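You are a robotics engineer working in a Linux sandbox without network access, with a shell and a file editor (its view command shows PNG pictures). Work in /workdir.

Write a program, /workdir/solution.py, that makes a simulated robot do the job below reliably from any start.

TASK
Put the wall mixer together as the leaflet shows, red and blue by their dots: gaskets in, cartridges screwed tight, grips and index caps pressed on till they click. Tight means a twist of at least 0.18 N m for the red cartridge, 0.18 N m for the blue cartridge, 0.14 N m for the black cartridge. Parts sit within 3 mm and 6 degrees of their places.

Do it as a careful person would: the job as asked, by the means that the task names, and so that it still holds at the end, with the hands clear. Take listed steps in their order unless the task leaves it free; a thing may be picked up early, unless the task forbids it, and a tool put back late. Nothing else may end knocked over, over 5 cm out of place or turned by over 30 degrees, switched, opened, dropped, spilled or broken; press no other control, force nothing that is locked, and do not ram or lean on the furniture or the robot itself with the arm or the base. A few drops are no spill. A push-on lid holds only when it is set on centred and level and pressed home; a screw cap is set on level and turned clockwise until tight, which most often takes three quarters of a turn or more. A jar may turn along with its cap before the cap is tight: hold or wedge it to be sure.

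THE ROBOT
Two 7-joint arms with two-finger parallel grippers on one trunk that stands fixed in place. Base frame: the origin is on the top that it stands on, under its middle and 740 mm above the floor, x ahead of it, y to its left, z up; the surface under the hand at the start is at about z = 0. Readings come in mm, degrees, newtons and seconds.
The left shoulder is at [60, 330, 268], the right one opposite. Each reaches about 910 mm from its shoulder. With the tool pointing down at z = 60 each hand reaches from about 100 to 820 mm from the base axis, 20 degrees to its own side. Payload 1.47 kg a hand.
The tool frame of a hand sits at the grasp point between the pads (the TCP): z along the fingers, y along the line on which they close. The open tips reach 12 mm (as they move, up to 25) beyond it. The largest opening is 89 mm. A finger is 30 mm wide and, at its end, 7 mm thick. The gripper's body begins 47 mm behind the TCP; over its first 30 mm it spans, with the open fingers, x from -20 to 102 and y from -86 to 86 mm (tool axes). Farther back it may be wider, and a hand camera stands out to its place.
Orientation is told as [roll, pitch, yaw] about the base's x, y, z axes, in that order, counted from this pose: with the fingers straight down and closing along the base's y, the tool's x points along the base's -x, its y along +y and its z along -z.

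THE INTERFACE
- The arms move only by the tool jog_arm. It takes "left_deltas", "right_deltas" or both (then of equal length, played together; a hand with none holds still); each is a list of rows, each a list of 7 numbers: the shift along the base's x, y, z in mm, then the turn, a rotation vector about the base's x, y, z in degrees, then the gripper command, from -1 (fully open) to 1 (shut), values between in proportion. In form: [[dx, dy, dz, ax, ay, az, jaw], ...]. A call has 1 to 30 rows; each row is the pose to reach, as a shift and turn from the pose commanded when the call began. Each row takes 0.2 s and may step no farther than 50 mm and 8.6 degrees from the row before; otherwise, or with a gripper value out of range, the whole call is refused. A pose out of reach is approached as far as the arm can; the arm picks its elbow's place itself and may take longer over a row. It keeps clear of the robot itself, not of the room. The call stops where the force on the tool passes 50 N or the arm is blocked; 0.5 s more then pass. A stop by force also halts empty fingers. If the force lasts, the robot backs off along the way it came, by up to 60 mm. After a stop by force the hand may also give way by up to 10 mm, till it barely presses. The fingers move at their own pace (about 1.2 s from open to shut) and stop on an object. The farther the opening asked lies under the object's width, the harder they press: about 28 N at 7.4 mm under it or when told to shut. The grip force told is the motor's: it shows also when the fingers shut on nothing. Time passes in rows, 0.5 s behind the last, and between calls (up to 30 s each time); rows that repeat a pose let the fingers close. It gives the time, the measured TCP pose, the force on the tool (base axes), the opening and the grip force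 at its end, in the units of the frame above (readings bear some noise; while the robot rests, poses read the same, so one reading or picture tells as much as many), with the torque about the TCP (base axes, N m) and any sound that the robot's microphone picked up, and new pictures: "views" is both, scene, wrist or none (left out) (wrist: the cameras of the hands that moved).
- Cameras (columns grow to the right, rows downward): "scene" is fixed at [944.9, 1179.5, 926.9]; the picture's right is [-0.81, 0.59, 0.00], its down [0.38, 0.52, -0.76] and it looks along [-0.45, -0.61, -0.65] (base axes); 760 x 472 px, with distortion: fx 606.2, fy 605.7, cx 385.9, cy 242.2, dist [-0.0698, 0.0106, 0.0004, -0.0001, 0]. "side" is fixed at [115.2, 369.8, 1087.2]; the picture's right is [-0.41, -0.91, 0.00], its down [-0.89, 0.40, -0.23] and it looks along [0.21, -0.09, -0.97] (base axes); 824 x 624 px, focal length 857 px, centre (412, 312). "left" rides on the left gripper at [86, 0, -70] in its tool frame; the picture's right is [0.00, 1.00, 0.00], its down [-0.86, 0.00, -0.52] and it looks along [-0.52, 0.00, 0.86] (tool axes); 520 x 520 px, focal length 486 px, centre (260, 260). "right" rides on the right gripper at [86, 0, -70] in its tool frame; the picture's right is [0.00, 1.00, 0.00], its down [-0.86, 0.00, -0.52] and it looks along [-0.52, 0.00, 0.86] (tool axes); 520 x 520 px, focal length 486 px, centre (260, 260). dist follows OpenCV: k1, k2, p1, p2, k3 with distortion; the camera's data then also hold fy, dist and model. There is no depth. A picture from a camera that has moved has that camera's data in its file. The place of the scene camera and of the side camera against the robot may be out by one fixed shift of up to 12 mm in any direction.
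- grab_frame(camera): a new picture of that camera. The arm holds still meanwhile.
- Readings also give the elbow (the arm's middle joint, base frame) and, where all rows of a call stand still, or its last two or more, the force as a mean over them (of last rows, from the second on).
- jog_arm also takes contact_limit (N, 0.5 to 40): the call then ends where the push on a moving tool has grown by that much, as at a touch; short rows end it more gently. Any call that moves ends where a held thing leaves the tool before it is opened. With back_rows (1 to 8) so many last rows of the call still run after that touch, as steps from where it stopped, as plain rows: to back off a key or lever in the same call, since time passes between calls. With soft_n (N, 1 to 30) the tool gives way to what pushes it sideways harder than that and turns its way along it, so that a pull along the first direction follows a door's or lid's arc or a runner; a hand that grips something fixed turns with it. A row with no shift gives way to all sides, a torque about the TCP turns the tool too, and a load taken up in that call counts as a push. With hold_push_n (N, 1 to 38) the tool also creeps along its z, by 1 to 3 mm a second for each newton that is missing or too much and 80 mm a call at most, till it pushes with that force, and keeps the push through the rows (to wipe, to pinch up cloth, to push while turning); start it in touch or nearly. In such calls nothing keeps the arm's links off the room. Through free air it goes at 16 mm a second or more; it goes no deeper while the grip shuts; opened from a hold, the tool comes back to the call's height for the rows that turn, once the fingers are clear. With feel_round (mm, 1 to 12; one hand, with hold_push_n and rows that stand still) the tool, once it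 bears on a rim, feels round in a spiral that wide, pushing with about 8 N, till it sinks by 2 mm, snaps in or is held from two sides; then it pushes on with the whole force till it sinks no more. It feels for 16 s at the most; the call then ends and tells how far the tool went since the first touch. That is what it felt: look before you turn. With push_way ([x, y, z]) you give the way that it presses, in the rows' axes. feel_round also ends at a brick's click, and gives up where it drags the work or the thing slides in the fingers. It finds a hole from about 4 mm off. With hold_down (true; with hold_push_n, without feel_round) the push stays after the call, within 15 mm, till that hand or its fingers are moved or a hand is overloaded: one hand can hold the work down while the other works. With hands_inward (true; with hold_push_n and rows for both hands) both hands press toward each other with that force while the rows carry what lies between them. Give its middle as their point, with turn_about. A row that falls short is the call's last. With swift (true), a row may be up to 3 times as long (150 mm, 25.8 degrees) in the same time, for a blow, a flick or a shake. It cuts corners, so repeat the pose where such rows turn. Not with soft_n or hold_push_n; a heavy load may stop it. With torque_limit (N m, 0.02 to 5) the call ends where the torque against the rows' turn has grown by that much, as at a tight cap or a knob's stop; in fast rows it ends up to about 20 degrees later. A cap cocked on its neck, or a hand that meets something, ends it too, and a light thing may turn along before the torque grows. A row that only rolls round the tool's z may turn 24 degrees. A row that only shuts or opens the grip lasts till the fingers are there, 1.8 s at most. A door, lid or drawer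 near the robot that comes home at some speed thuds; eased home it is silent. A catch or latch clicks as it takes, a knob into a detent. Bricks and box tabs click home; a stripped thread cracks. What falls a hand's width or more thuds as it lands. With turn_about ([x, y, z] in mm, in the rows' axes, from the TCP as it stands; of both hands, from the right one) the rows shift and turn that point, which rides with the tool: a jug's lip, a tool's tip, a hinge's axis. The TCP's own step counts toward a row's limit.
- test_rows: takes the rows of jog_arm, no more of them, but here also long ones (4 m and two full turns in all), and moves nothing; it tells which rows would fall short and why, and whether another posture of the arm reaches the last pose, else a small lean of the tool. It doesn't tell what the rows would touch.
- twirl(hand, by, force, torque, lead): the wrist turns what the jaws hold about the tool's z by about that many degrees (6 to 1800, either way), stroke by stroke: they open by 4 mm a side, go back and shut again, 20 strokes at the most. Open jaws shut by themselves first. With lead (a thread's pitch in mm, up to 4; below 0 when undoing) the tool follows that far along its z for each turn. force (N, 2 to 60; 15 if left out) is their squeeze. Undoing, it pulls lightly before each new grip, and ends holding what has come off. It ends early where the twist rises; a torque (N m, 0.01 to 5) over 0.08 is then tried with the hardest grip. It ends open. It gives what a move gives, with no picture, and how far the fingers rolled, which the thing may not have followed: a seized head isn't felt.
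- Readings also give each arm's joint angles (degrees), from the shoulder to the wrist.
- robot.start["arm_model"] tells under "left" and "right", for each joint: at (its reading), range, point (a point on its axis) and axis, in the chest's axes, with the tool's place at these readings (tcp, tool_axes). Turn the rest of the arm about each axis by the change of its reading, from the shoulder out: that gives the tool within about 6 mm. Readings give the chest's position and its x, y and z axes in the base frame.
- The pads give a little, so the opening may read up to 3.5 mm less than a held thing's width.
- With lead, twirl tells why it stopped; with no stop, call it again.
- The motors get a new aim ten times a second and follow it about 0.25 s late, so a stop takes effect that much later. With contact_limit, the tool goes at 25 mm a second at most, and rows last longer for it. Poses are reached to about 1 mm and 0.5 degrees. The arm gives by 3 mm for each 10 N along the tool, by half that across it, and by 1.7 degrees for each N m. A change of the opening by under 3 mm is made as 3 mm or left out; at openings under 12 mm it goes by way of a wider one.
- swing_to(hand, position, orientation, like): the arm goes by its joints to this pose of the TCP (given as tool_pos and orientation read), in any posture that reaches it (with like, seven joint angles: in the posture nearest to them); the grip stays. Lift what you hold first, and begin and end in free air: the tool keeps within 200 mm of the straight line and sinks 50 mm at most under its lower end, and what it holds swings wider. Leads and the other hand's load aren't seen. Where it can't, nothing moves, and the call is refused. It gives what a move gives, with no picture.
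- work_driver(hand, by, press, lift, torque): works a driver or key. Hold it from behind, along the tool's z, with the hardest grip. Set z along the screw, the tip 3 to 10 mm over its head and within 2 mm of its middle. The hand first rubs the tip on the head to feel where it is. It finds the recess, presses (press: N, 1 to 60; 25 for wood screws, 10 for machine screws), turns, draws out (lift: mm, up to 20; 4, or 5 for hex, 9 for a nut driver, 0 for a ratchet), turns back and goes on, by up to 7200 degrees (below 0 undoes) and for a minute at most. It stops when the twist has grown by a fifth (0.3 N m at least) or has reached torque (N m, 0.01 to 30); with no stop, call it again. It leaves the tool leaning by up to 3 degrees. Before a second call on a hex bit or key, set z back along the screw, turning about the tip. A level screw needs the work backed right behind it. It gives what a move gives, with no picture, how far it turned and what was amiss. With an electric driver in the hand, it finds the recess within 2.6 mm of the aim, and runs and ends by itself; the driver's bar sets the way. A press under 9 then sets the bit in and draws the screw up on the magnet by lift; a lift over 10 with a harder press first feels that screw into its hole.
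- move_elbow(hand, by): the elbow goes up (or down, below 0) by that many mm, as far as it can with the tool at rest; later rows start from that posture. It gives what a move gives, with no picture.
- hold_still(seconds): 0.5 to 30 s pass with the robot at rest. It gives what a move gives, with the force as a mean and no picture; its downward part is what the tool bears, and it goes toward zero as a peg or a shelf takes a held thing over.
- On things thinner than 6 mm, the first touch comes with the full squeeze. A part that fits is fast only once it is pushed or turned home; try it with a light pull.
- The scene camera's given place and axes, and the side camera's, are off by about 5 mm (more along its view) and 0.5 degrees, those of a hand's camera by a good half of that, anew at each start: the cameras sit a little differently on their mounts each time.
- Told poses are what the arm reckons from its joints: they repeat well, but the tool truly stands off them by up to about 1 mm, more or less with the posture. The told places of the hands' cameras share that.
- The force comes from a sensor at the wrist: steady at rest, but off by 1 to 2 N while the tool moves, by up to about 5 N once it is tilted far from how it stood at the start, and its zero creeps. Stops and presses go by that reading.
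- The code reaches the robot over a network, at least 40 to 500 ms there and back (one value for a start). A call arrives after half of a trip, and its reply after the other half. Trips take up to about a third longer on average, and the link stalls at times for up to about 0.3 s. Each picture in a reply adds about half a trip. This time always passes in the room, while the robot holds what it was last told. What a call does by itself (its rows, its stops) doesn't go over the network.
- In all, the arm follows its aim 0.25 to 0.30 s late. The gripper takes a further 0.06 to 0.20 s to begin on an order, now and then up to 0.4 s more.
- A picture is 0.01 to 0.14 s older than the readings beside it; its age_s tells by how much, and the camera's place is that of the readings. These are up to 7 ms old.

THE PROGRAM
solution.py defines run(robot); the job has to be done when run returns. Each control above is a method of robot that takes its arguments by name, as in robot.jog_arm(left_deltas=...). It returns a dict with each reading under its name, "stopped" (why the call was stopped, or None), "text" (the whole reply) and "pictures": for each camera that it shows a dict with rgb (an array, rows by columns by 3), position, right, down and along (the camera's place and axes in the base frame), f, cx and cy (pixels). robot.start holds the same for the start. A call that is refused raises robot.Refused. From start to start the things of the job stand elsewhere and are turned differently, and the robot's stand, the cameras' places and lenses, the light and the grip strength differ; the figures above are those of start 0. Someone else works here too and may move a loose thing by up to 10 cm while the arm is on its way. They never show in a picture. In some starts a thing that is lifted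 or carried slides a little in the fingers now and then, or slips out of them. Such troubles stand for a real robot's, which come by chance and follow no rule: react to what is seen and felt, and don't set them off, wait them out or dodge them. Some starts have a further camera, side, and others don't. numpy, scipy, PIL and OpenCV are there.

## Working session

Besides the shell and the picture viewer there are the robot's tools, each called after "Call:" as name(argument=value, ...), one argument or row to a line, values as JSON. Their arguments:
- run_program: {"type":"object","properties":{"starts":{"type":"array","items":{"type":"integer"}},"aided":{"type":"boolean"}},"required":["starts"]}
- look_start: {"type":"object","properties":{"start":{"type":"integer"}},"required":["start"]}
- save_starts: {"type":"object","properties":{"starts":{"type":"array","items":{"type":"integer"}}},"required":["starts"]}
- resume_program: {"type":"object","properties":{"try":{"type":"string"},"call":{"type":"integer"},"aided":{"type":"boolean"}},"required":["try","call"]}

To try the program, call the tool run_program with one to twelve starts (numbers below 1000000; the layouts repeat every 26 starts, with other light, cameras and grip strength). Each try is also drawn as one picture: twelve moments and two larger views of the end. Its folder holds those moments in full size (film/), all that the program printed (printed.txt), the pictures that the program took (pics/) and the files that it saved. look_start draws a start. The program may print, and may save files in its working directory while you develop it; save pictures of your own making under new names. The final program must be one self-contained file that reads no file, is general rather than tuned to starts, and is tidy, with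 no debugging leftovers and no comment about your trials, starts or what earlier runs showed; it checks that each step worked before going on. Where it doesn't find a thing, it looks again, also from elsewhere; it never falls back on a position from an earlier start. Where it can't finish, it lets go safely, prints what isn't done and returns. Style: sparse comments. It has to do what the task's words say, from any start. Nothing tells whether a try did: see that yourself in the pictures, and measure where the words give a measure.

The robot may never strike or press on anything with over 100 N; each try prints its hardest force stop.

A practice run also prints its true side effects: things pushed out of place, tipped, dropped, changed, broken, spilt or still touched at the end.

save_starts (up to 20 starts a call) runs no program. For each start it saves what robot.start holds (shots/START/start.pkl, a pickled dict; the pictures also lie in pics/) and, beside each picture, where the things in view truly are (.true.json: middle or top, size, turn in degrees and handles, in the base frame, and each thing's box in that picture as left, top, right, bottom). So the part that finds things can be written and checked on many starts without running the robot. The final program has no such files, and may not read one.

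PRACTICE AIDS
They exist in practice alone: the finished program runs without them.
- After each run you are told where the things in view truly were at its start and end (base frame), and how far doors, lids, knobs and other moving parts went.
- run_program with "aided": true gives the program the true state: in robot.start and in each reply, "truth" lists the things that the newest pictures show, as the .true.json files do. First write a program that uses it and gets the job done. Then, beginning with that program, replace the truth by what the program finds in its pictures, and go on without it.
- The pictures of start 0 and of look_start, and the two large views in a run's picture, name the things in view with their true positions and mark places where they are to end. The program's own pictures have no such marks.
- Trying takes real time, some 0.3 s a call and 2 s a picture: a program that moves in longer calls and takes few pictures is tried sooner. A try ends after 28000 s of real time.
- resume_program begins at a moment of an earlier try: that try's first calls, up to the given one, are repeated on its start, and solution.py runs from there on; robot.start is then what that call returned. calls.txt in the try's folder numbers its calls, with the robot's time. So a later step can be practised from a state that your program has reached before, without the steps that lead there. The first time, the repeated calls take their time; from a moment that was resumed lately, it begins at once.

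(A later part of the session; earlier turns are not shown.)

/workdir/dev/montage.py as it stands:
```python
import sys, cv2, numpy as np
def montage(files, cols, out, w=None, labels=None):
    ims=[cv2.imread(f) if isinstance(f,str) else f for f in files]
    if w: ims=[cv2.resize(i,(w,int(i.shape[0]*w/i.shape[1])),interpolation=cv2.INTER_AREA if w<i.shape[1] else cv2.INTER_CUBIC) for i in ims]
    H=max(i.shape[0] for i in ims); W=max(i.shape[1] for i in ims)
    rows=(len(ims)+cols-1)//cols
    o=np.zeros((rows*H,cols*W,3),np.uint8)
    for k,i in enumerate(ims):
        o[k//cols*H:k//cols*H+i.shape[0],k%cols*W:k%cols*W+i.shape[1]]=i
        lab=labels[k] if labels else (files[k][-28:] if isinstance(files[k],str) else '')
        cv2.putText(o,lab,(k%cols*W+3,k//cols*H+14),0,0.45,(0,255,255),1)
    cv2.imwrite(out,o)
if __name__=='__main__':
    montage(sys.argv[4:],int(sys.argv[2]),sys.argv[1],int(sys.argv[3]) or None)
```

View /workdir/tmp/m.png

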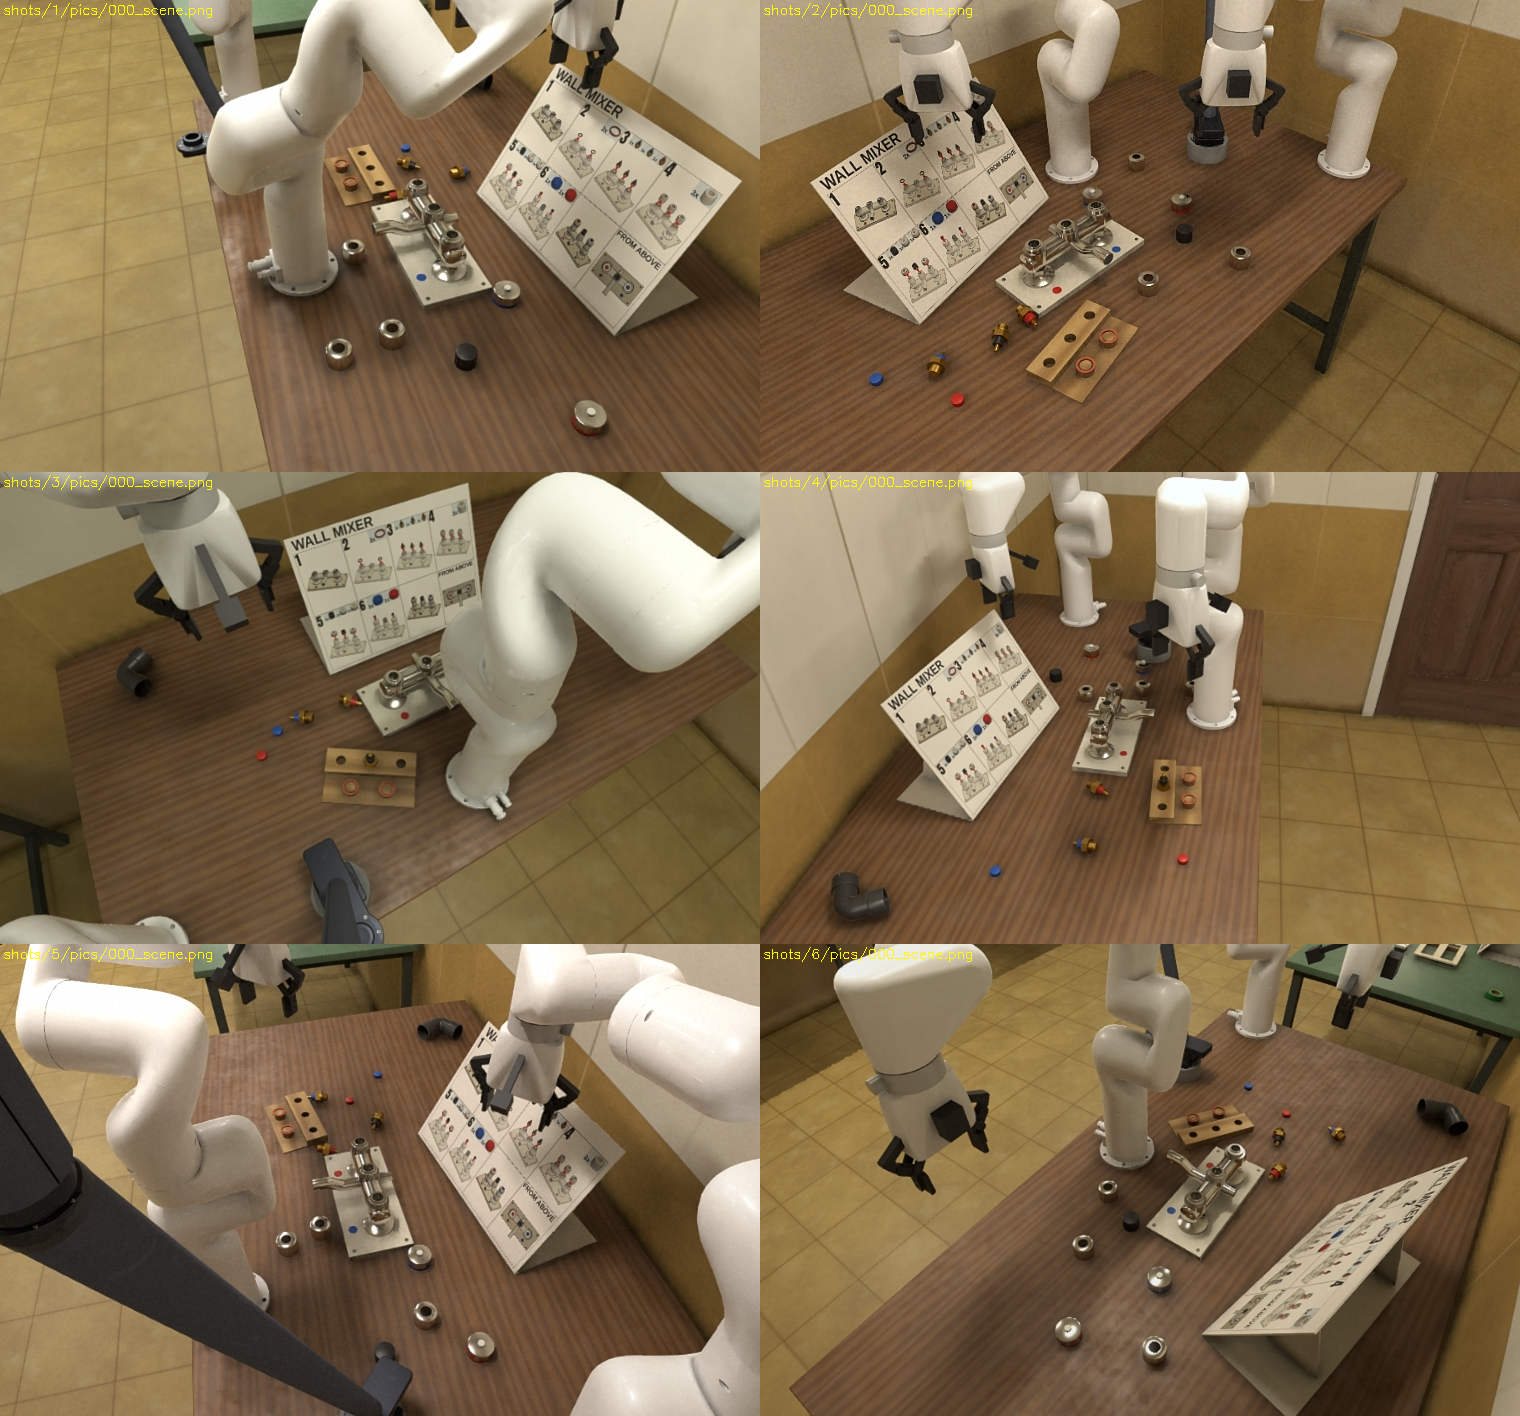

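View /workdir/tmp/m2.png

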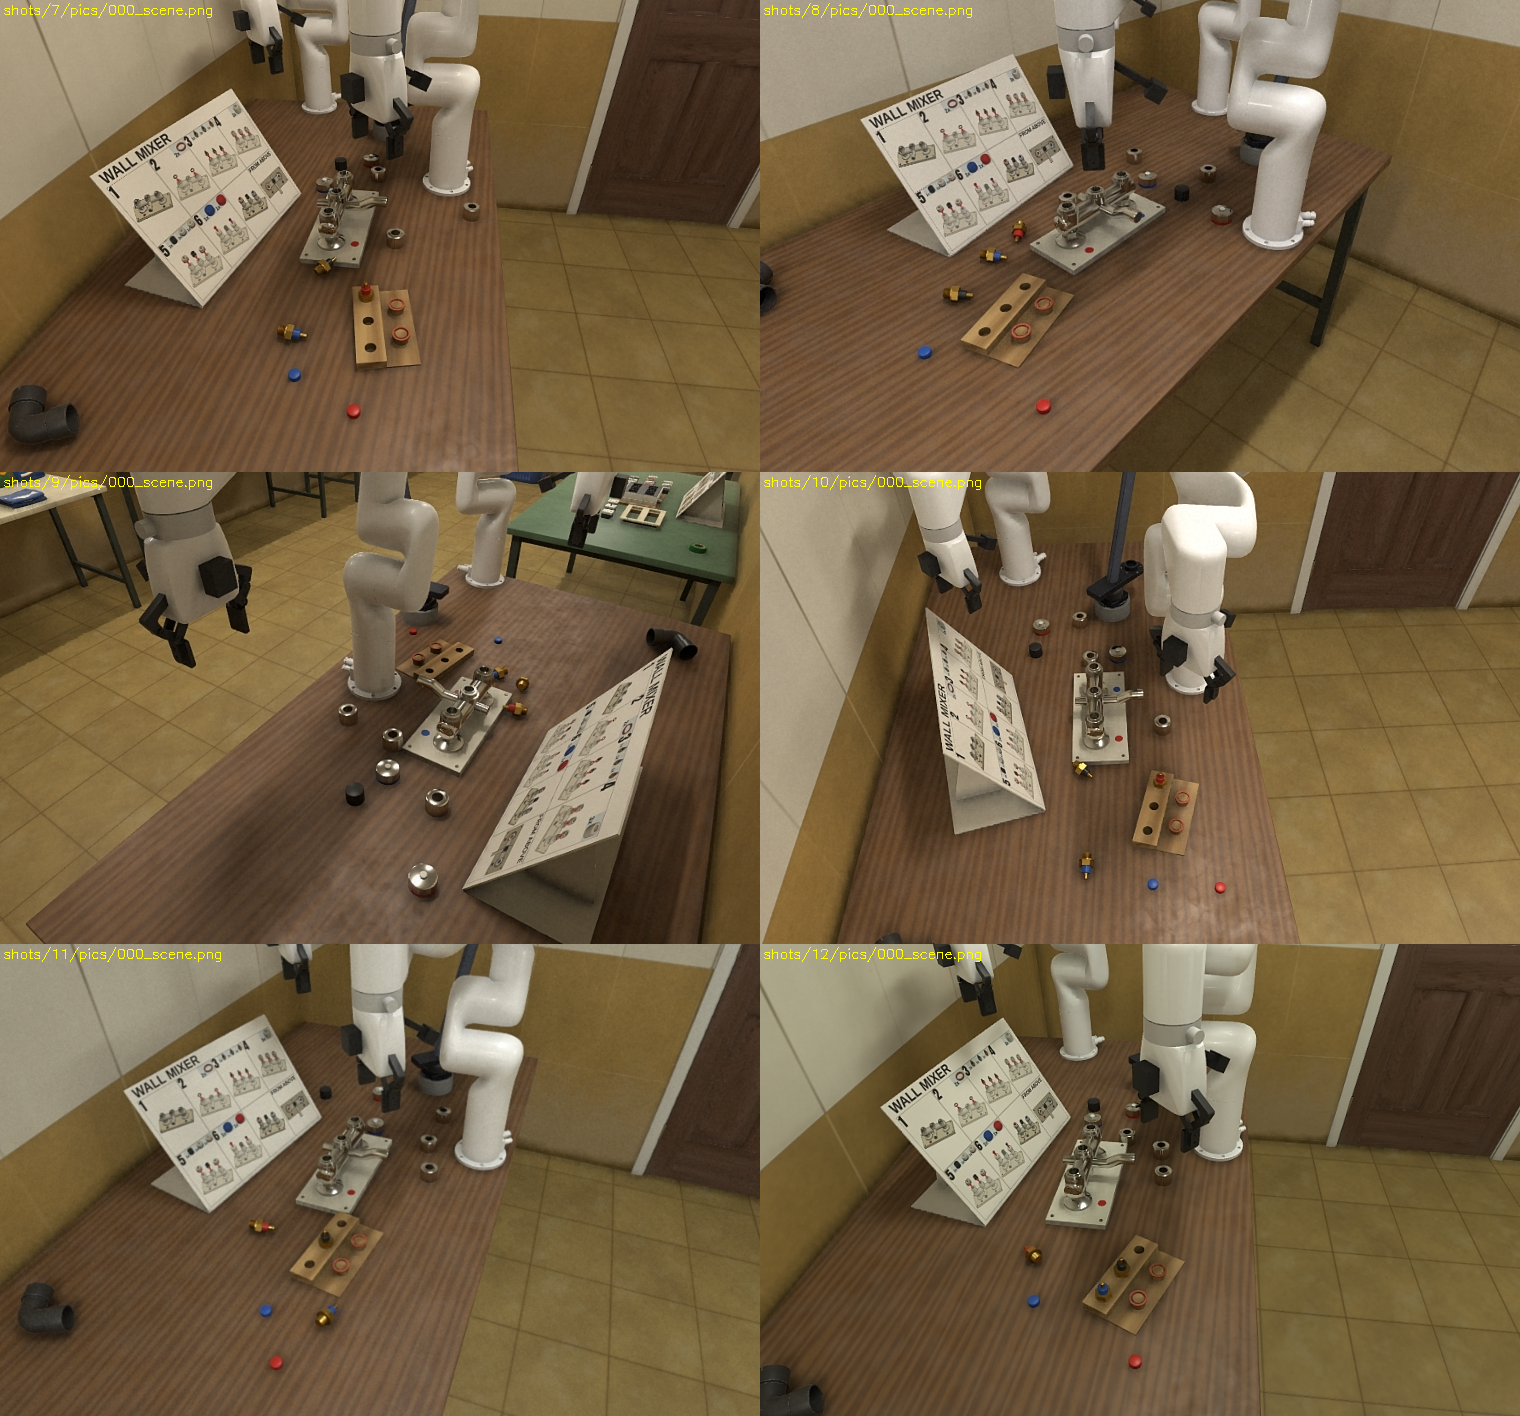

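```bash
cd /workdir && cat > dev/layout.py <<'E'
import json,glob,pickle,cv2,numpy as np,sys
sys.path.insert(0,'dev')
from montage import montage
def things(s):
    T={}
    for f in glob.glob(f'shots/{s}/pics/*.true.json'):
        for t in json.load(open(f))['things']:
            T[(t['name'],tuple(t.get('centre',t.get('top',[]))))]=t
    return list(T.values())
if __name__=='__main__':
    ims=[]
    S=[int(a) for a in sys.argv[1:]]
    for s in S:
        d=pickle.load(open(f'shots/{s}/start.pkl','rb'))
        im=np.full((260,440,3),60,np.uint8)
        P=lambda x,y:(int(220-y/4),int(230-x/4))
        for y in(330,-330): 
            cv2.circle(im,P(60,y),16,(255,255,255),1); cv2.circle(im,P(60,y),50,(90,90,90),1);cv2.circle(im,P(60,y),175,(90,90,90),1)
        cv2.circle(im,P(0,0),10,(255,255,255),1)
        T=things(s)
        for t in T:
            n=t['name'];c=(0,0,255) if 'red' in n else (255,100,0) if 'blue' in n else (0,0,0) if 'black' in n else (200,200,200)
            x,y,_=t['centre'];a=np.radians(t['yaw']);sx,sy,_=t['size']
            if 'cartridge' in n and t['tilt']>45: sx=52
            u=np.array([np.cos(a),np.sin(a)]);v=np.array([-u[1],u[0]])
            if 'grip' in n or 'sleeve' in n or 'cap' in n or 'gasket' in n: cv2.circle(im,P(x,y),int(sx/8),c,-1 if 'grip' in n else 1)
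            else: cv2.polylines(im,[np.array([P(*(np.array([x,y])+i*u*sx/2+j*v*sy/2)) for i,j in((1,1),(1,-1),(-1,-1),(-1,1))])],True,c,1)
        for h in('left','right'): cv2.drawMarker(im,P(*d[h+'_tool_pos'][:2]),(0,255,0),0,8)
        ims.append(im)
        print(s,len(T),sorted(set(t['name'] for t in T if not any(k in t['name'] for k in('grip','sleeve','cap','gasket','cartridge')))), [(t['tilt']) for t in T if t['tilt']])
    montage(ims,4,'tmp/m.png',labels=[str(s) for s in S])
E
python3 dev/layout.py $(seq 0 15)
```

```text
0 15 ['wall mixer leaflet'] [100, 100]
1 16 ['pipe elbow', 'wall mixer leaflet'] [92, 100, 100]
2 15 ['wall mixer leaflet'] [92, 100, 100]
3 14 [] [100, 100]
4 15 ['wall mixer leaflet'] [100, 100]
5 15 ['wall mixer leaflet'] [100, 93, 100]
6 14 [] [100, 100, 100]
7 15 ['wall mixer leaflet'] [100, 83]
8 15 ['wall mixer leaflet'] [100, 100, 100]
9 14 [] [83, 100, 100]
10 15 ['wall mixer leaflet'] [100, 107]
11 15 ['wall mixer leaflet'] [100, 100]
12 15 ['wall mixer leaflet'] [100]
13 15 ['wall mixer leaflet'] [100, 100, 100]
14 15 ['wall mixer leaflet'] [100, 100, 100]
15 15 ['wall mixer leaflet'] [100, 100, 100]
```

View /workdir/tmp/m.png

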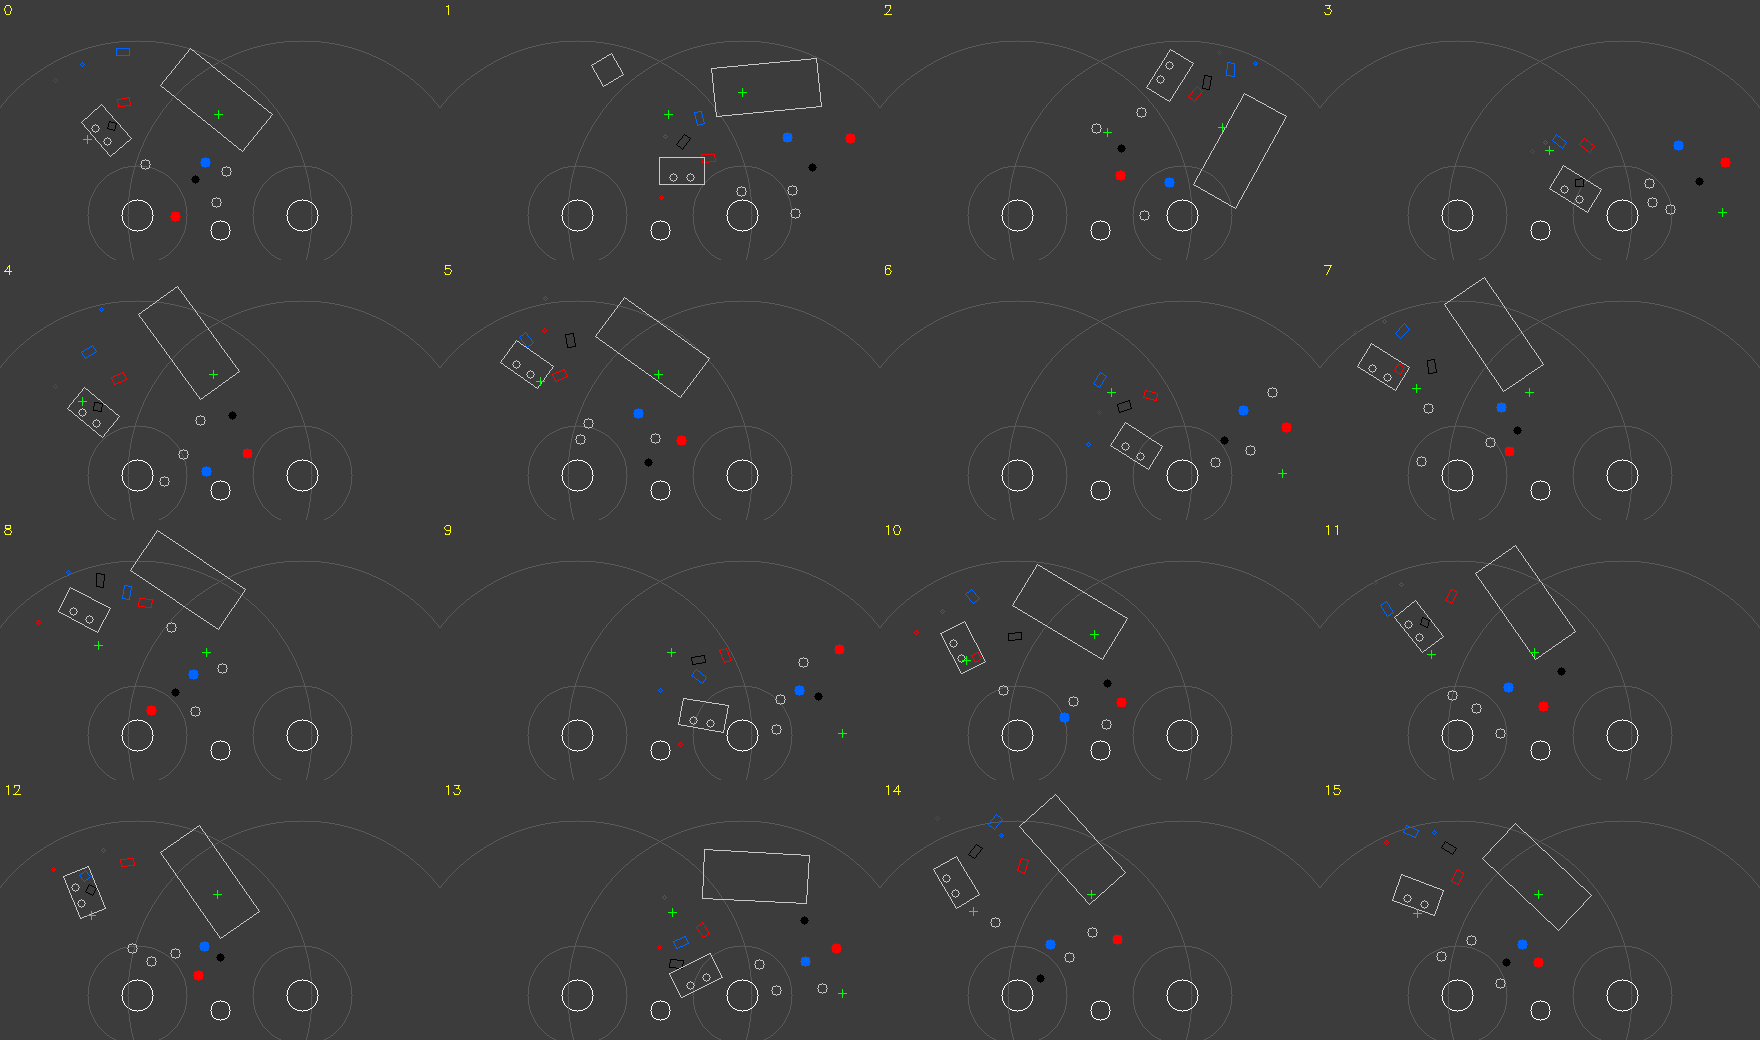

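```bash
cd /workdir && cat > dev/xlib.py <<'E'
import numpy as np, cv2, pickle, json
from scipy.spatial.transform import Rotation as Rot
R0=np.diag([-1.,1,-1])
def rpy2R(o): return Rot.from_euler('xyz',o,degrees=True).as_matrix()@R0
def R2rpy(R): return Rot.from_matrix(R@R0).as_euler('xyz',degrees=True)
def Rz(a): return Rot.from_euler('z',a,degrees=True).as_matrix()
CAMP=np.array([86.,0,-70]); CAMR=np.array([[0,1,0],[-.855,0,-.5186],[-.5186,0,.855]]).T
class X:
    def __init__(s,robot):
        s.r=robot; s.last=robot.start; s.jaw={'left':-1,'right':-1}; s.n=0
    def pose(s,h): return np.array(s.last[h+'_tool_pos']),rpy2R(s.last[h+'_orientation'])
    def call(s,name,show=False,**k):
        r=getattr(s.r,name)(**k)
        if show: print('>>',name,{a:b for a,b in k.items() if 'deltas' not in a},'\n'+r['text'])
        if 'left_tool_pos' in r or 'right_tool_pos' in r: s.last={**s.last,**r}
        return r
    def brief(s,h,tag=''):
        r=s.last; print(tag,'t',r['time_s'],r[h+'_tool_pos'],r[h+'_orientation'],'F',r[h+'_ft_force'],'T',r[h+'_torque'],'w',r[h+'_grip_width'],r[h+'_gripper_force'],r['stopped'],[l for l in r['text'].split('\n') if not l.startswith(('left_','right_','chest','time_s'))])
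    def move(s,h,p=None,R=None,jaw=None,step=45,show=False,**k):
        if jaw is not None: s.jaw[h]=jaw
        p0,Ra=s.pose(h); p=p0 if p is None else np.array(p,float); R=Ra if R is None else R
        d=p-p0; w=Rot.from_matrix(R@Ra.T).as_rotvec(degrees=True)
        n=int(max(1,np.ceil(np.linalg.norm(d)/step),np.ceil(np.linalg.norm(w)/8)))
        while n>0:
            m=min(n,30)
            rows=[[*(d*(i+1)/n),*(w*(i+1)/n),s.jaw[h]] for i in range(m)]
            r=s.call('jog_arm',show=show,**{h+'_deltas':[[float(v) for v in x] for x in rows]},**k)
            d=d*(1-m/n);w=w*(1-m/n);n-=m
            if r['stopped']: break
        return r
    def width(s,h,w,**k): return s.move(h,jaw=float(np.clip(1-2*w/89,-1,1)),**k)
    def swing(s,h,p,R,**k): return s.call('swing_to',hand=h,position=[float(v) for v in p],orientation=[float(v) for v in R2rpy(R)],**k)
    def campose(s,target,dist,az,el):
        a,e=np.radians([az,el]); al=np.array([np.cos(a)*np.cos(e),np.sin(a)*np.cos(e),-np.sin(e)])
        ri=np.array([-np.sin(a),np.cos(a),0]); C=np.array([ri,np.cross(al,ri),al]).T
        R=Rot.from_matrix(C@CAMR.T).as_matrix(); return np.array(target)-dist*al-R@CAMP,R
    def snap(s,c,name):
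        r=s.call('grab_frame',camera=c); p=r['pictures'][c]
        cv2.imwrite(f'x_{name}.png',p['rgb'][...,::-1]); pickle.dump({'pic':p,'state':{k:v for k,v in s.last.items() if k!='pictures'},'truth':r.get('truth')},open(f'x_{name}.pkl','wb'))
        return r
E
cat > dev/e1.py <<'E'
def run(robot):
    x=X(robot); h='left'
    print(robot.start.keys()); print(robot.start.get('truth'))
    x.move('right',[400,-330,380],show=True)
    x.move(h,[360,400,332])
    p,R=x.campose([380,250,50],330,-40,80); x.move(h,p,R,show=True); r=x.snap(h,'mixer'); print(r.keys(),r['text'],r.get('truth'))
    p,R=x.campose([380,250,70],220,-40,90); x.move(h,p,R); r=x.snap(h,'mixer2')
    a=np.radians(-129); u=np.array([np.cos(a),np.sin(a),0]); n=np.array([np.cos(np.radians(-39)),np.sin(np.radians(-39)),0])
    for j,(dz,dn) in enumerate(((75,-45),(170,25))):
      for i,k in enumerate((-150,-50,50,150)[::1 if j==0 else -1]):
        p,R=x.campose(np.array([520,14,dz])+u*k+n*dn,190,-39,40); x.move(h,p,R); x.brief(h); x.snap(h,f'leaf{j}_{k+150:03d}')
    print(x.call('test_rows',left_deltas=[[0,0,100,0,0,0,-1],[900,0,100,0,0,0,-1]],show=True).keys())
E
cat dev/xlib.py dev/e1.py > solution.py
```

```text
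(no output)
```

Call:
run_program(
  starts=[0],
  aided=true,
)

```text
start 0: the program ran to its end; ended at 31 s after 23 calls; force stops 0; side effects: none; picture: runs/002_start0/film.png
truly, at the start (base frame, mm): fibre gasket middle [406.0, 497.0, 20.0], turned -139.0 degrees; chrome sleeve middle [261.0, 297.0, 16.0], turned -178.0 degrees; fibre gasket middle [353.0, 452.0, 20.0], turned -139.0 degrees; chrome sleeve middle [233.0, -25.0, 16.0], turned -16.0 degrees; chrome sleeve middle [109.0, 13.0, 16.0], turned 147.0 degrees; red cartridge middle [511.0, 384.0, 13.0], turned -83.0 degrees; red banded grip middle [54.0, 178.0, 15.0], turned -73.0 degrees; red index cap middle [598.0, 659.0, 5.0], turned -50.0 degrees; blue cartridge middle [712.0, 387.0, 13.0], turned 91.0 degrees; blue banded grip middle [272.0, 60.0, 15.0], turned -170.0 degrees; blue index cap middle [664.0, 550.0, 5.0], turned -54.0 degrees; black cartridge middle [415.0, 433.0, 32.0], turned -105.0 degrees; black diverter grip middle [204.0, 100.0, 14.0], turned 55.0 degrees; wall mixer leaflet middle [520.0, 14.0, 133.0], turned -129.0 degrees; cartridge block middle [397.0, 455.0, 11.0], turned -139.0 degrees
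truly, at the end (base frame, mm): fibre gasket middle [406.0, 497.0, 20.0], turned -139.0 degrees; chrome sleeve middle [261.0, 297.0, 16.0], turned -178.0 degrees; fibre gasket middle [353.0, 452.0, 20.0], turned -139.0 degrees; chrome sleeve middle [233.0, -25.0, 16.0], turned -16.0 degrees; chrome sleeve middle [109.0, 13.0, 16.0], turned 147.0 degrees; red cartridge middle [511.0, 384.0, 13.0], turned -83.0 degrees; red banded grip middle [54.0, 178.0, 15.0], turned -73.0 degrees; red index cap middle [598.0, 659.0, 5.0], turned -50.0 degrees; blue cartridge middle [712.0, 387.0, 13.0], turned 91.0 degrees; blue banded grip middle [272.0, 60.0, 15.0], turned -170.0 degrees; blue index cap middle [664.0, 550.0, 5.0], turned -54.0 degrees; black cartridge middle [415.0, 433.0, 32.0], turned -105.0 degrees; black diverter grip middle [204.0, 100.0, 14.0], turned 55.0 degrees; wall mixer leaflet middle [520.0, 14.0, 133.0], turned -129.0 degrees; cartridge block middle [397.0, 455.0, 11.0], turned -139.0 degrees
e banded grip', 'centre': [272.0, 60.0, 15.0], 'size': [45.0, 45.0, 30.0], 'yaw': -170.0, 'tilt': 0, 'foot_top_z': [0.0, 30.0]}, {'name': 'blue index cap', 'centre': [664.0, 550.0, 5.0], 'size': [21.0, 21.0, 10.0], 'yaw': -54.0, 'tilt': 0, 'foot_top_z': [0.0, 11.0]}, {'name': 'black cartridge', 'centre': [415.0, 433.0, 32.0], 'size': [30.0, 30.0, 52.0], 'yaw': -105.0, 'tilt': 0, 'foot_top_z': [6.0, 58.0]}, {'name': 'black diverter grip', 'centre': [204.0, 100.0, 14.0], 'size': [34.0, 34.0, 28.0], 'yaw': 55.0, 'tilt': 0, 'foot_top_z': [0.0, 28.0]}, {'name': 'cartridge block', 'centre': [397.0, 455.0, 11.0], 'size': [180.0, 108.0, 21.0], 'yaw': -139.0, 'tilt': 0, 'foot_top_z': [0.0, 21.0]}, {'name': 'wall mixer leaflet', 'centre': [520.0, 14.0, 133.0], 'size': [420.0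, 193.0, 265.0], 'yaw': -129.0, 'tilt': 0, 'foot_top_z': [0.0, 265.0]}]
 t 13.9 [547.4, 183.4, 158.6] [-0.2, -19.0, -39.3] F [0.1, -0.3, -0.7] T [0.01, -0.01, 0.01] w 88.9 0.1 None ["left joints allow a turn about the tool's z of: [360.0, -30.0]"]
 t 16.7 [484.2, 108.8, 158.2] [0.1, -18.5, -38.9] F [-0.3, -1.0, -0.9] T [0.11, -0.07, 0.05] w 88.9 0.1 None ["left joints allow a turn about the tool's z of: [330.0, -50.0]"]
 t 18.8 [420.6, 29.6, 158.1] [0.2, -19.0, -38.8] F [-0.2, -0.7, -0.4] T [0.06, -0.04, 0.03] w 88.9 0.0 None ["left joints allow a turn about the tool's z of: [350.0, -40.0]"]
 t 21.0 [358.9, -48.2, 158.7] [-0.4, -18.5, -39.1] F [-0.1, -0.6, -0.3] T [0.07, -0.02, 0.03] w 88.9 0.2 None ["left joints allow a turn about the tool's z of: [360.0, -20.0]"]
 t 23.3 [413.2, -92.4, 253.5] [0.1, -18.7, -38.9] F [0.1, -0.7, -0.8] T [0.08, -0.02, 0.03] w 88.9 0.1 None ["left joints allow a turn about the tool's z of: [360.0, -20.0]"]
 t 25.5 [475.4, -14.4, 253.5] [0.0, -18.8, -38.9] F [-0.1, -0.8, -0.5] T [0.08, -0.04, 0.04] w 88.9 0.1 None ["left joints allow a turn about the tool's z of: [350.0, -30.0]"]
 t 27.6 [538.5, 62.7, 254.0] [0.0, -18.7, -39.3] F [0.3, -0.8, -0.6] T [0.08, 0.01, 0.02] w 88.9 0.1 None ["left joints allow a turn about the tool's z of: [340.0, -40.0]"]
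 t 29.7 [601.8, 141.2, 252.2] [-0.1, -19.0, -38.8] F [-0.1, -0.8, -0.7] T [0.07, -0.04, 0.03] w 88.9 0.0 None ["left joints allow a turn about the tool's z of: [320.0, -50.0]"]
>> test_rows {} 
left hand would fall short: row 2 (row 2: the arm is stretched; short by 744.0 mm and 0.0 degrees; no clear posture reaches the last pose from here)
dict_keys(['stopped', 'text', 'left hand would fall short', 'truth', 'pictures'])
```

```bash
cd /workdir && ls runs/002_start0 runs/002_start0/*/; cut -c1-400 runs/002_start0/printed.txt | head -60; cat runs/002_start0/calls.txt | cut -c1-200| head -5; python3 - <<'E'
import sys; sys.path.insert(0,'dev')
from montage import *
d='runs/002_start0/'
ims=[cv2.imread(d+f'x_leaf{j}_{k:03d}.png')[::-1,::-1] for j in (1,0) for k in (0,100,200,300)]
montage(ims,4,'tmp/m.png')
montage([d+'x_mixer.png',d+'x_mixer2.png'],2,'tmp/m2.png',780)
E
```

```text
runs/002_start0:
calls.txt
film
film.png
pics
printed.txt
solution.py
x_leaf0_000.pkl
x_leaf0_000.png
x_leaf0_100.pkl
x_leaf0_100.png
x_leaf0_200.pkl
x_leaf0_200.png
x_leaf0_300.pkl
x_leaf0_300.png
x_leaf1_000.pkl
x_leaf1_000.png
x_leaf1_100.pkl
x_leaf1_100.png
x_leaf1_200.pkl
x_leaf1_200.png
x_leaf1_300.pkl
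x_leaf1_300.png
x_mixer.pkl
x_mixer.png
x_mixer2.pkl
x_mixer2.png

runs/002_start0/film/:
00_0s.png
01_5s.png
02_5s.png
03_10s.png
04_10s.png
05_17s.png
06_17s.png
07_23s.png
08_23s.png
09_30s.png
10_30s.png
11_31s.png

runs/002_start0/pics/:
000_left.json
000_left.png
000_right.json
000_right.png
000_scene.json
000_scene.png
000_side.json
000_side.png
005_left.json
005_left.png
008_left.json
008_left.png
010_left.json
010_left.png
013_left.json
013_left.png
015_left.json
015_left.png
017_left.json
017_left.png
020_left.json
020_left.png
022_left.json
022_left.png
024_left.json
024_left.png
027_left.json
027_left.png
dict_keys(['stopped', 'text', 'time_s', 'left_tool_pos', 'left_orientation', 'left_ft_force', 'left_torque', 'left_grip_width', 'left_gripper_force', 'left_joint angles', 'left_elbow', 'right_tool_pos', 'right_orientation', 'right_ft_force', 'right_torque', 'right_grip_width', 'right_gripper_force', 'right_joint angles', 'right_elbow', 'chest position', 'chest axes', 'truth', 'pictures', 'arm_mode
[{'name': 'fibre gasket', 'centre': [406.0, 497.0, 20.0], 'size': [32.0, 31.0, 4.0], 'yaw': -139.0, 'tilt': 0, 'foot_top_z': [18.0, 22.0]}, {'name': 'chrome sleeve', 'centre': [261.0, 297.0, 16.0], 'size': [41.0, 40.0, 31.0], 'yaw': -178.0, 'tilt': 0, 'foot_top_z': [0.0, 31.0]}, {'name': 'fibre gasket', 'centre': [353.0, 452.0, 20.0], 'size': [32.0, 31.0, 4.0], 'yaw': -139.0, 'tilt': 0, 'foot_top_
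>> jog_arm {} 
time_s: 3.3
left_tool_pos: [360.6, 529.6, 332.0]
left_orientation: [0.0, 0.0, 0.0]
left_ft_force: [-0.2, -0.4, 0.0]
left_torque: [0.06, -0.03, 0.0]
left_grip_width: 88.9
left_gripper_force: 0.1
left_joint angles: [-45.9, -23.3, 9.9, 122.3, 4.0, 80.8, 142.5]
left_elbow: [19.1, 275.1, 557.8]
right_tool_pos: [400.4, -329.4, 379.7]
right_orientation: [0.0, -0.1, -0.1]
right_ft_force: [0.3, -0.1, 0.1]
right_torque: [0.01, 0.04, 0.01]
right_grip_width: 88.9
right_gripper_force: 0.1
right_joint angles: [14.0, -26.3, -10.3, 116.7, -4.5, 89.2, -175.1]
right_elbow: [-18.8, -359.0, 554.1]
right joints allow a turn about the tool's z of: [360.0, 0.0]
chest position: [-0.1, -0.1, 268.0]
chest axes: [[1.0, 0.0, 0.0], [0.0, 1.0, 0.0], [0.0, 0.0, 1.0]]
>> jog_arm {} 
time_s: 7.2
left_tool_pos: [378.3, 251.7, 279.3]
left_orientation: [0.1, 21.2, -39.9]
left_ft_force: [-0.5, -0.1, 0.0]
left_torque: [0.0, -0.07, -0.02]
left_grip_width: 88.9
left_gripper_force: 0.1
left_joint angles: [-28.2, -17.5, 42.0, 120.2, 1.3, 91.6, 150.4]
left_elbow: [32.3, 274.8, 558.9]
right_tool_pos: [401.0, -328.6, 380.4]
right_orientation: [0.0, -0.1, -0.1]
right_ft_force: [0.3, 0.2, -0.2]
right_torque: [-0.03, 0.04, -0.01]
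right_grip_width: 88.9
right_gripper_force: 0.1
right_joint angles: [14.1, -26.1, -10.2, 116.4, -4.4, 89.2, -175.0]
right_elbow: [-18.1, -359.2, 554.2]
left joints allow a turn about the tool's z of: [330.0, -110.0]
chest position: [-0.1, -0.1, 268.0]
chest axes: [[1.0, 0.0, 0.0], [0.0, 1.0, 0.0], [0.0, 0.0, 1.0]]
dict_keys(['stopped', 'text', 'taken', 'truth', 'pictures']) taken [{'name': 'fibre gasket', 'centre': [406.0, 497.0, 20.0], 'size': [32.0, 31.0, 4.0], 'yaw': -139.0, 'tilt': 0, 'foot_top_z': [18.0, 22.0]}, {'name': 'chrome sleeve', 'centre': [261.0, 297.0, 16.0], 'size': [41.0, 40.0, 31.0], 'yaw': -178.0, 'tilt': 0, 'foot_top_z': [0.0, 31.0]}, {'name': 'fibre gasket', 'centre': [353.0, 452.0, 20.
 t 13.9 [547.4, 183.4, 158.6] [-0.2, -19.0, -39.3] F [0.1, -0.3, -0.7] T [0.01, -0.01, 0.01] w 88.9 0.1 None ["left joints allow a turn about the tool's z of: [360.0, -30.0]"]
 t 16.7 [484.2, 108.8, 158.2] [0.1, -18.5, -38.9] F [-0.3, -1.0, -0.9] T [0.11, -0.07, 0.05] w 88.9 0.1 None ["left joints allow a turn about the tool's z of: [330.0, -50.0]"]
 t 18.8 [420.6, 29.6, 158.1] [0.2, -19.0, -38.8] F [-0.2, -0.7, -0.4] T [0.06, -0.04, 0.03] w 88.9 0.0 None ["left joints allow a turn about the tool's z of: [350.0, -40.0]"]
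 t 21.0 [358.9, -48.2, 158.7] [-0.4, -18.5, -39.1] F [-0.1, -0.6, -0.3] T [0.07, -0.02, 0.03] w 88.9 0.2 None ["left joints allow a turn about the tool's z of: [360.0, -20.0]"]
 t 23.3 [413.2, -92.4, 253.5] [0.1, -18.7, -38.9] F [0.1, -0.7, -0.8] T [0.08, -0.02, 0.03] w 88.9 0.1 None ["left joints allow a turn about the tool's z of: [360.0, -20.0]"]
 t 25.5 [475.4, -14.4, 253.5] [0.0, -18.8, -38.9] F [-0.1, -0.8, -0.5] T [0.08, -0.04, 0.04] w 88.9 0.1 None ["left joints allow a turn about the tool's z of: [350.0, -30.0]"]
 t 27.6 [538.5, 62.7, 254.0] [0.0, -18.7, -39.3] F [0.3, -0.8, -0.6] T [0.08, 0.01, 0.02] w 88.9 0.1 None ["left joints allow a turn about the tool's z of: [340.0, -40.0]"]
 t 29.7 [601.8, 141.2, 252.2] [-0.1, -19.0, -38.8] F [-0.1, -0.8, -0.7] T [0.07, -0.04, 0.03] w 88.9 0.0 None ["left joints allow a turn about the tool's z of: [320.0, -50.0]"]
>> test_rows {} 
left hand would fall short: row 2 (row 2: the arm is stretched; short by 744.0 mm and 0.0 degrees; no clear posture reaches the last pose from here)
dict_keys(['stopped', 'text', 'left hand would fall short', 'truth', 'pictures'])
1 3.3 s jog_arm
2 5.0 s jog_arm
3 7.2 s jog_arm
4 7.6 s grab_frame
5 10.1 s jog_arm
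```

View /workdir/tmp/m.png

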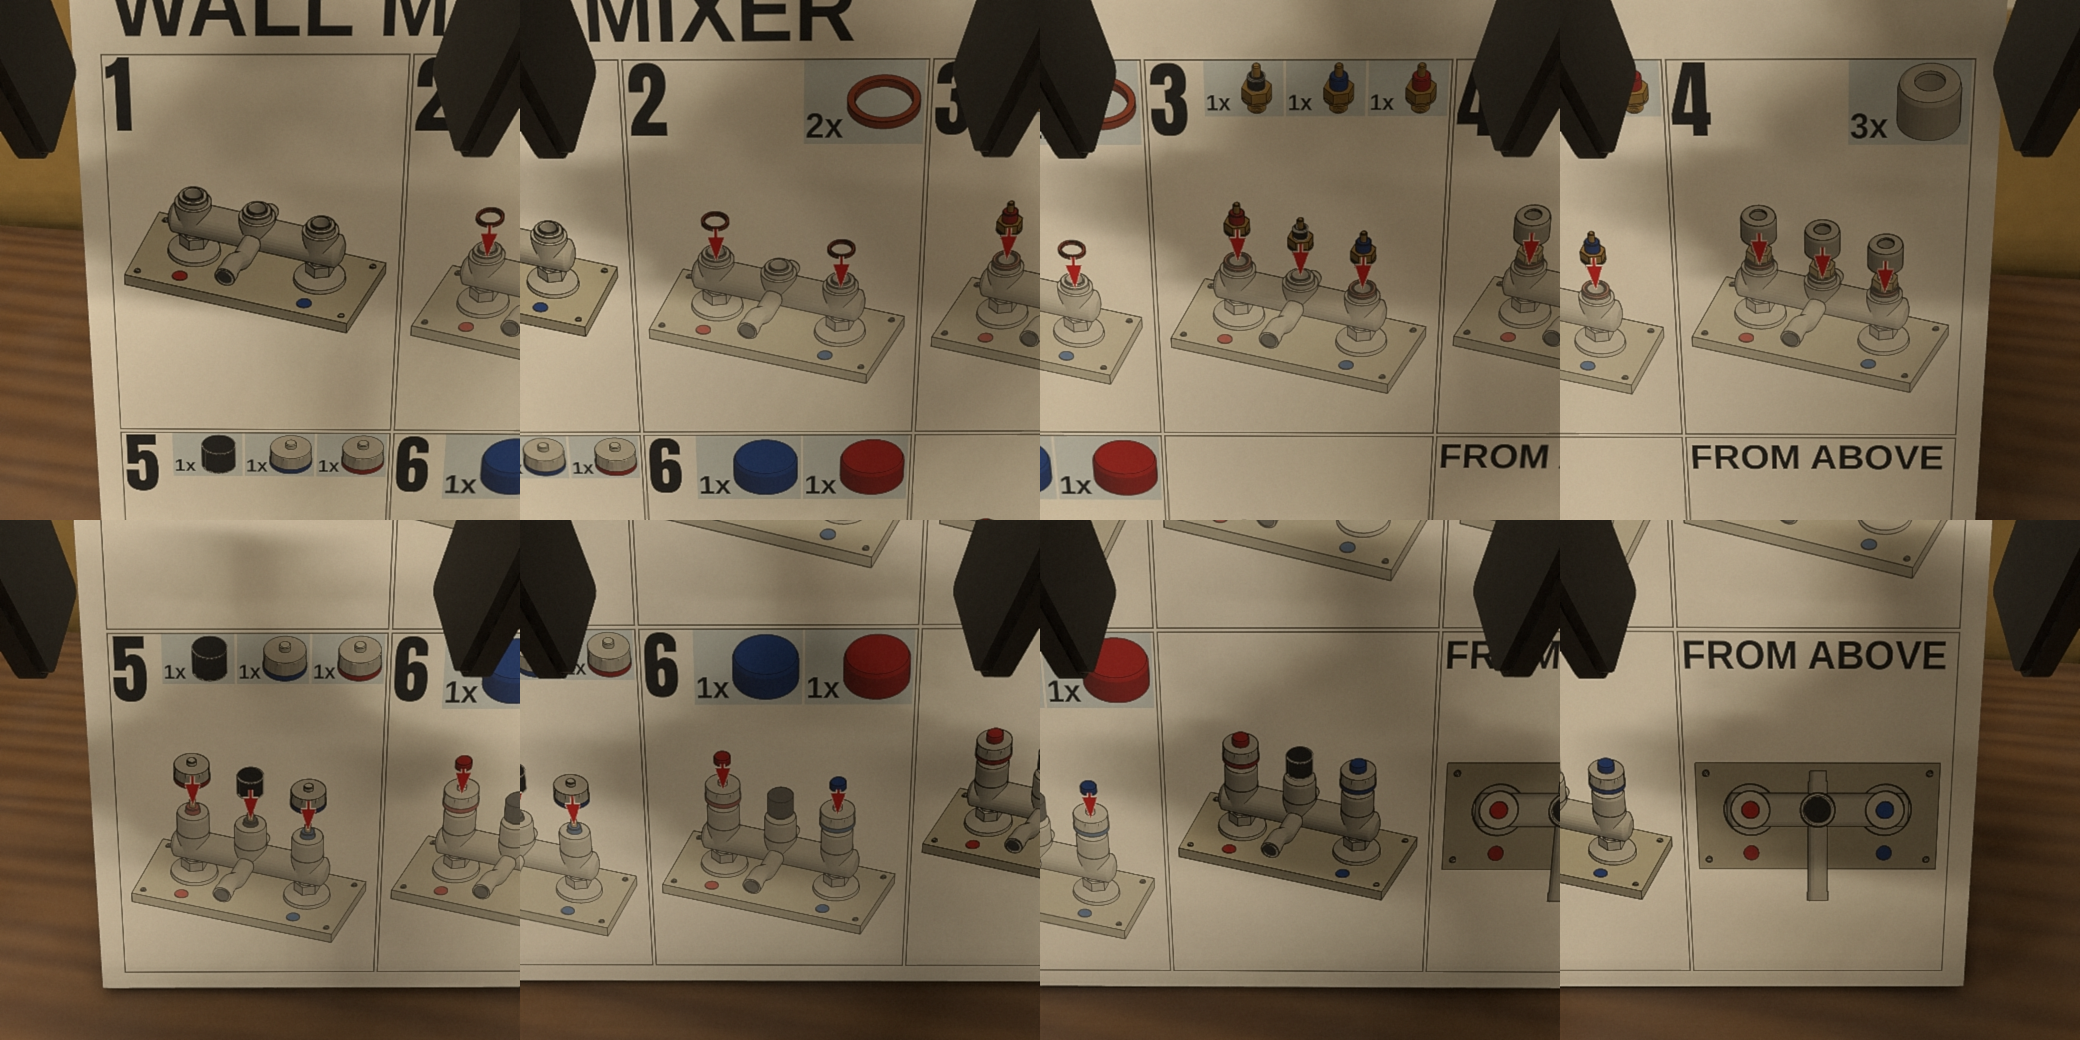

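View /workdir/tmp/m2.png

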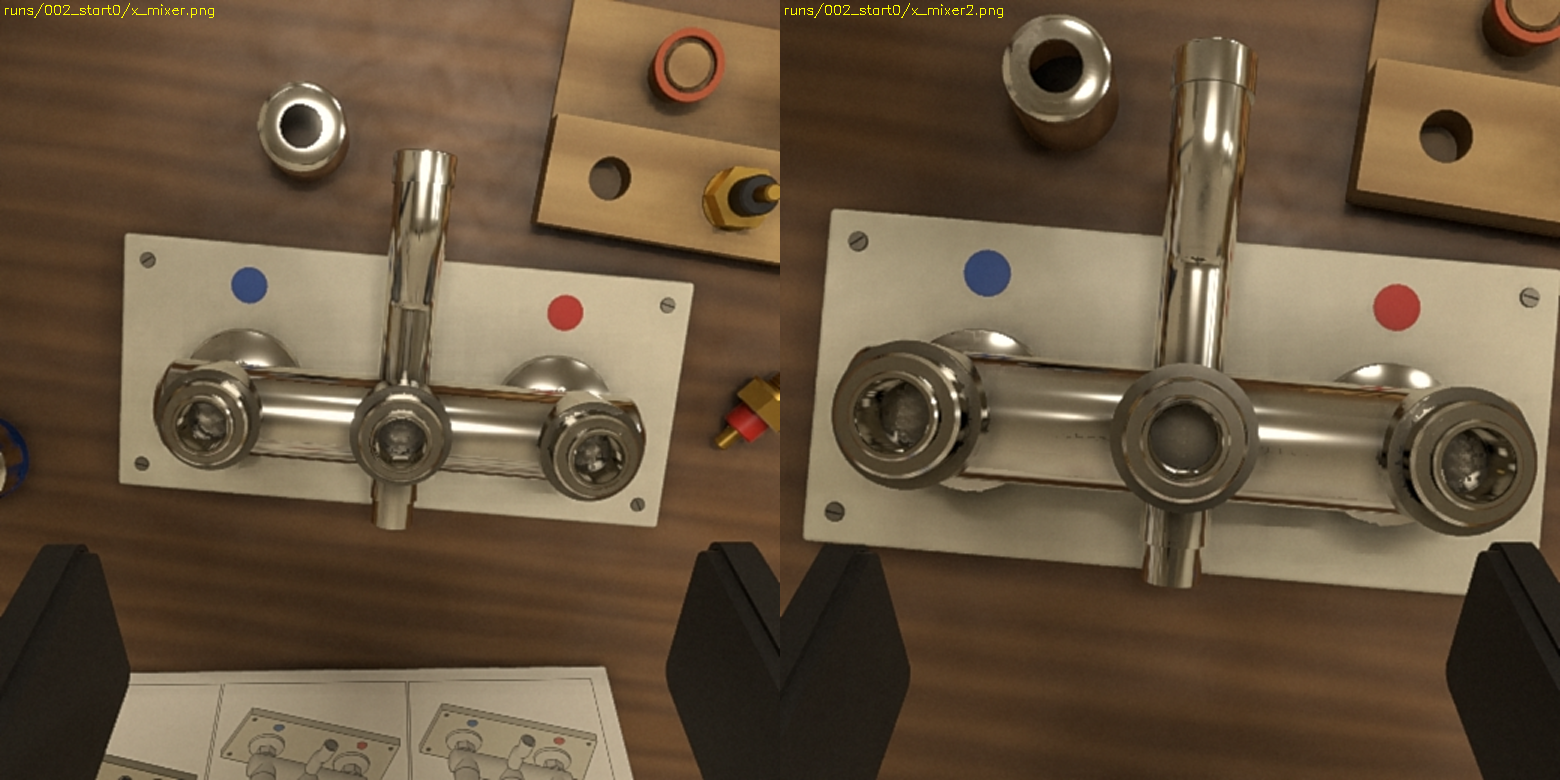

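```bash
cd /workdir && cat > dev/e2.py <<'E'
def run(robot):
    x=X(robot); h='left'
    x.move('right',[400,-330,380])
    x.move(h,[360,400,332])
    M=np.array([388,262,50.])
    def look(t,d,az,el,name):
        p,R=x.campose(t,d,az,el); r=x.move(h,p,R); x.snap(h,name)
        e=np.linalg.norm(x.pose(h)[0]-p)
        if e>3 or r['stopped']: x.brief(h,name)
    for az in (-40,-100,-160,140,80):
        look(M,330,az,70,f'cal{az%360:03d}')
    look(M,330,140,60,'cal141')
    look([388,262,85],150,140,90,'mid_top')
    look([388,262,85],170,140,50,'mid_50')
    look([440,316,85],170,140,50,'red_50')
    look([440,316,85],150,140,90,'red_top')
    look([397,455,11],260,140,90,'block_top')
    look([406,497,20],140,180,90,'gask_top')
    look([406,497,20],210,200,45,'gask_45')
    look([511,384,13],170,180,90,'redc_top')
    look([712,387,13],140,180,90,'bluec_top')
    look([664,550,5],190,180,55,'cap_55')
    x.move(h,[500,400,250])
    look([272,60,15],320,150,60,'parts')
    look([272,60,15],200,150,50,'grip_50')
    look([233,-25,15],200,130,50,'sleeve_50')
    x.move(h,[350,60,300])
    look([0,0,200],600,180,30,'pole')
    look([0,0,500],600,180,5,'pole2')
E
cat dev/xlib.py dev/e2.py > solution.py
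```

```text
(no output)
```

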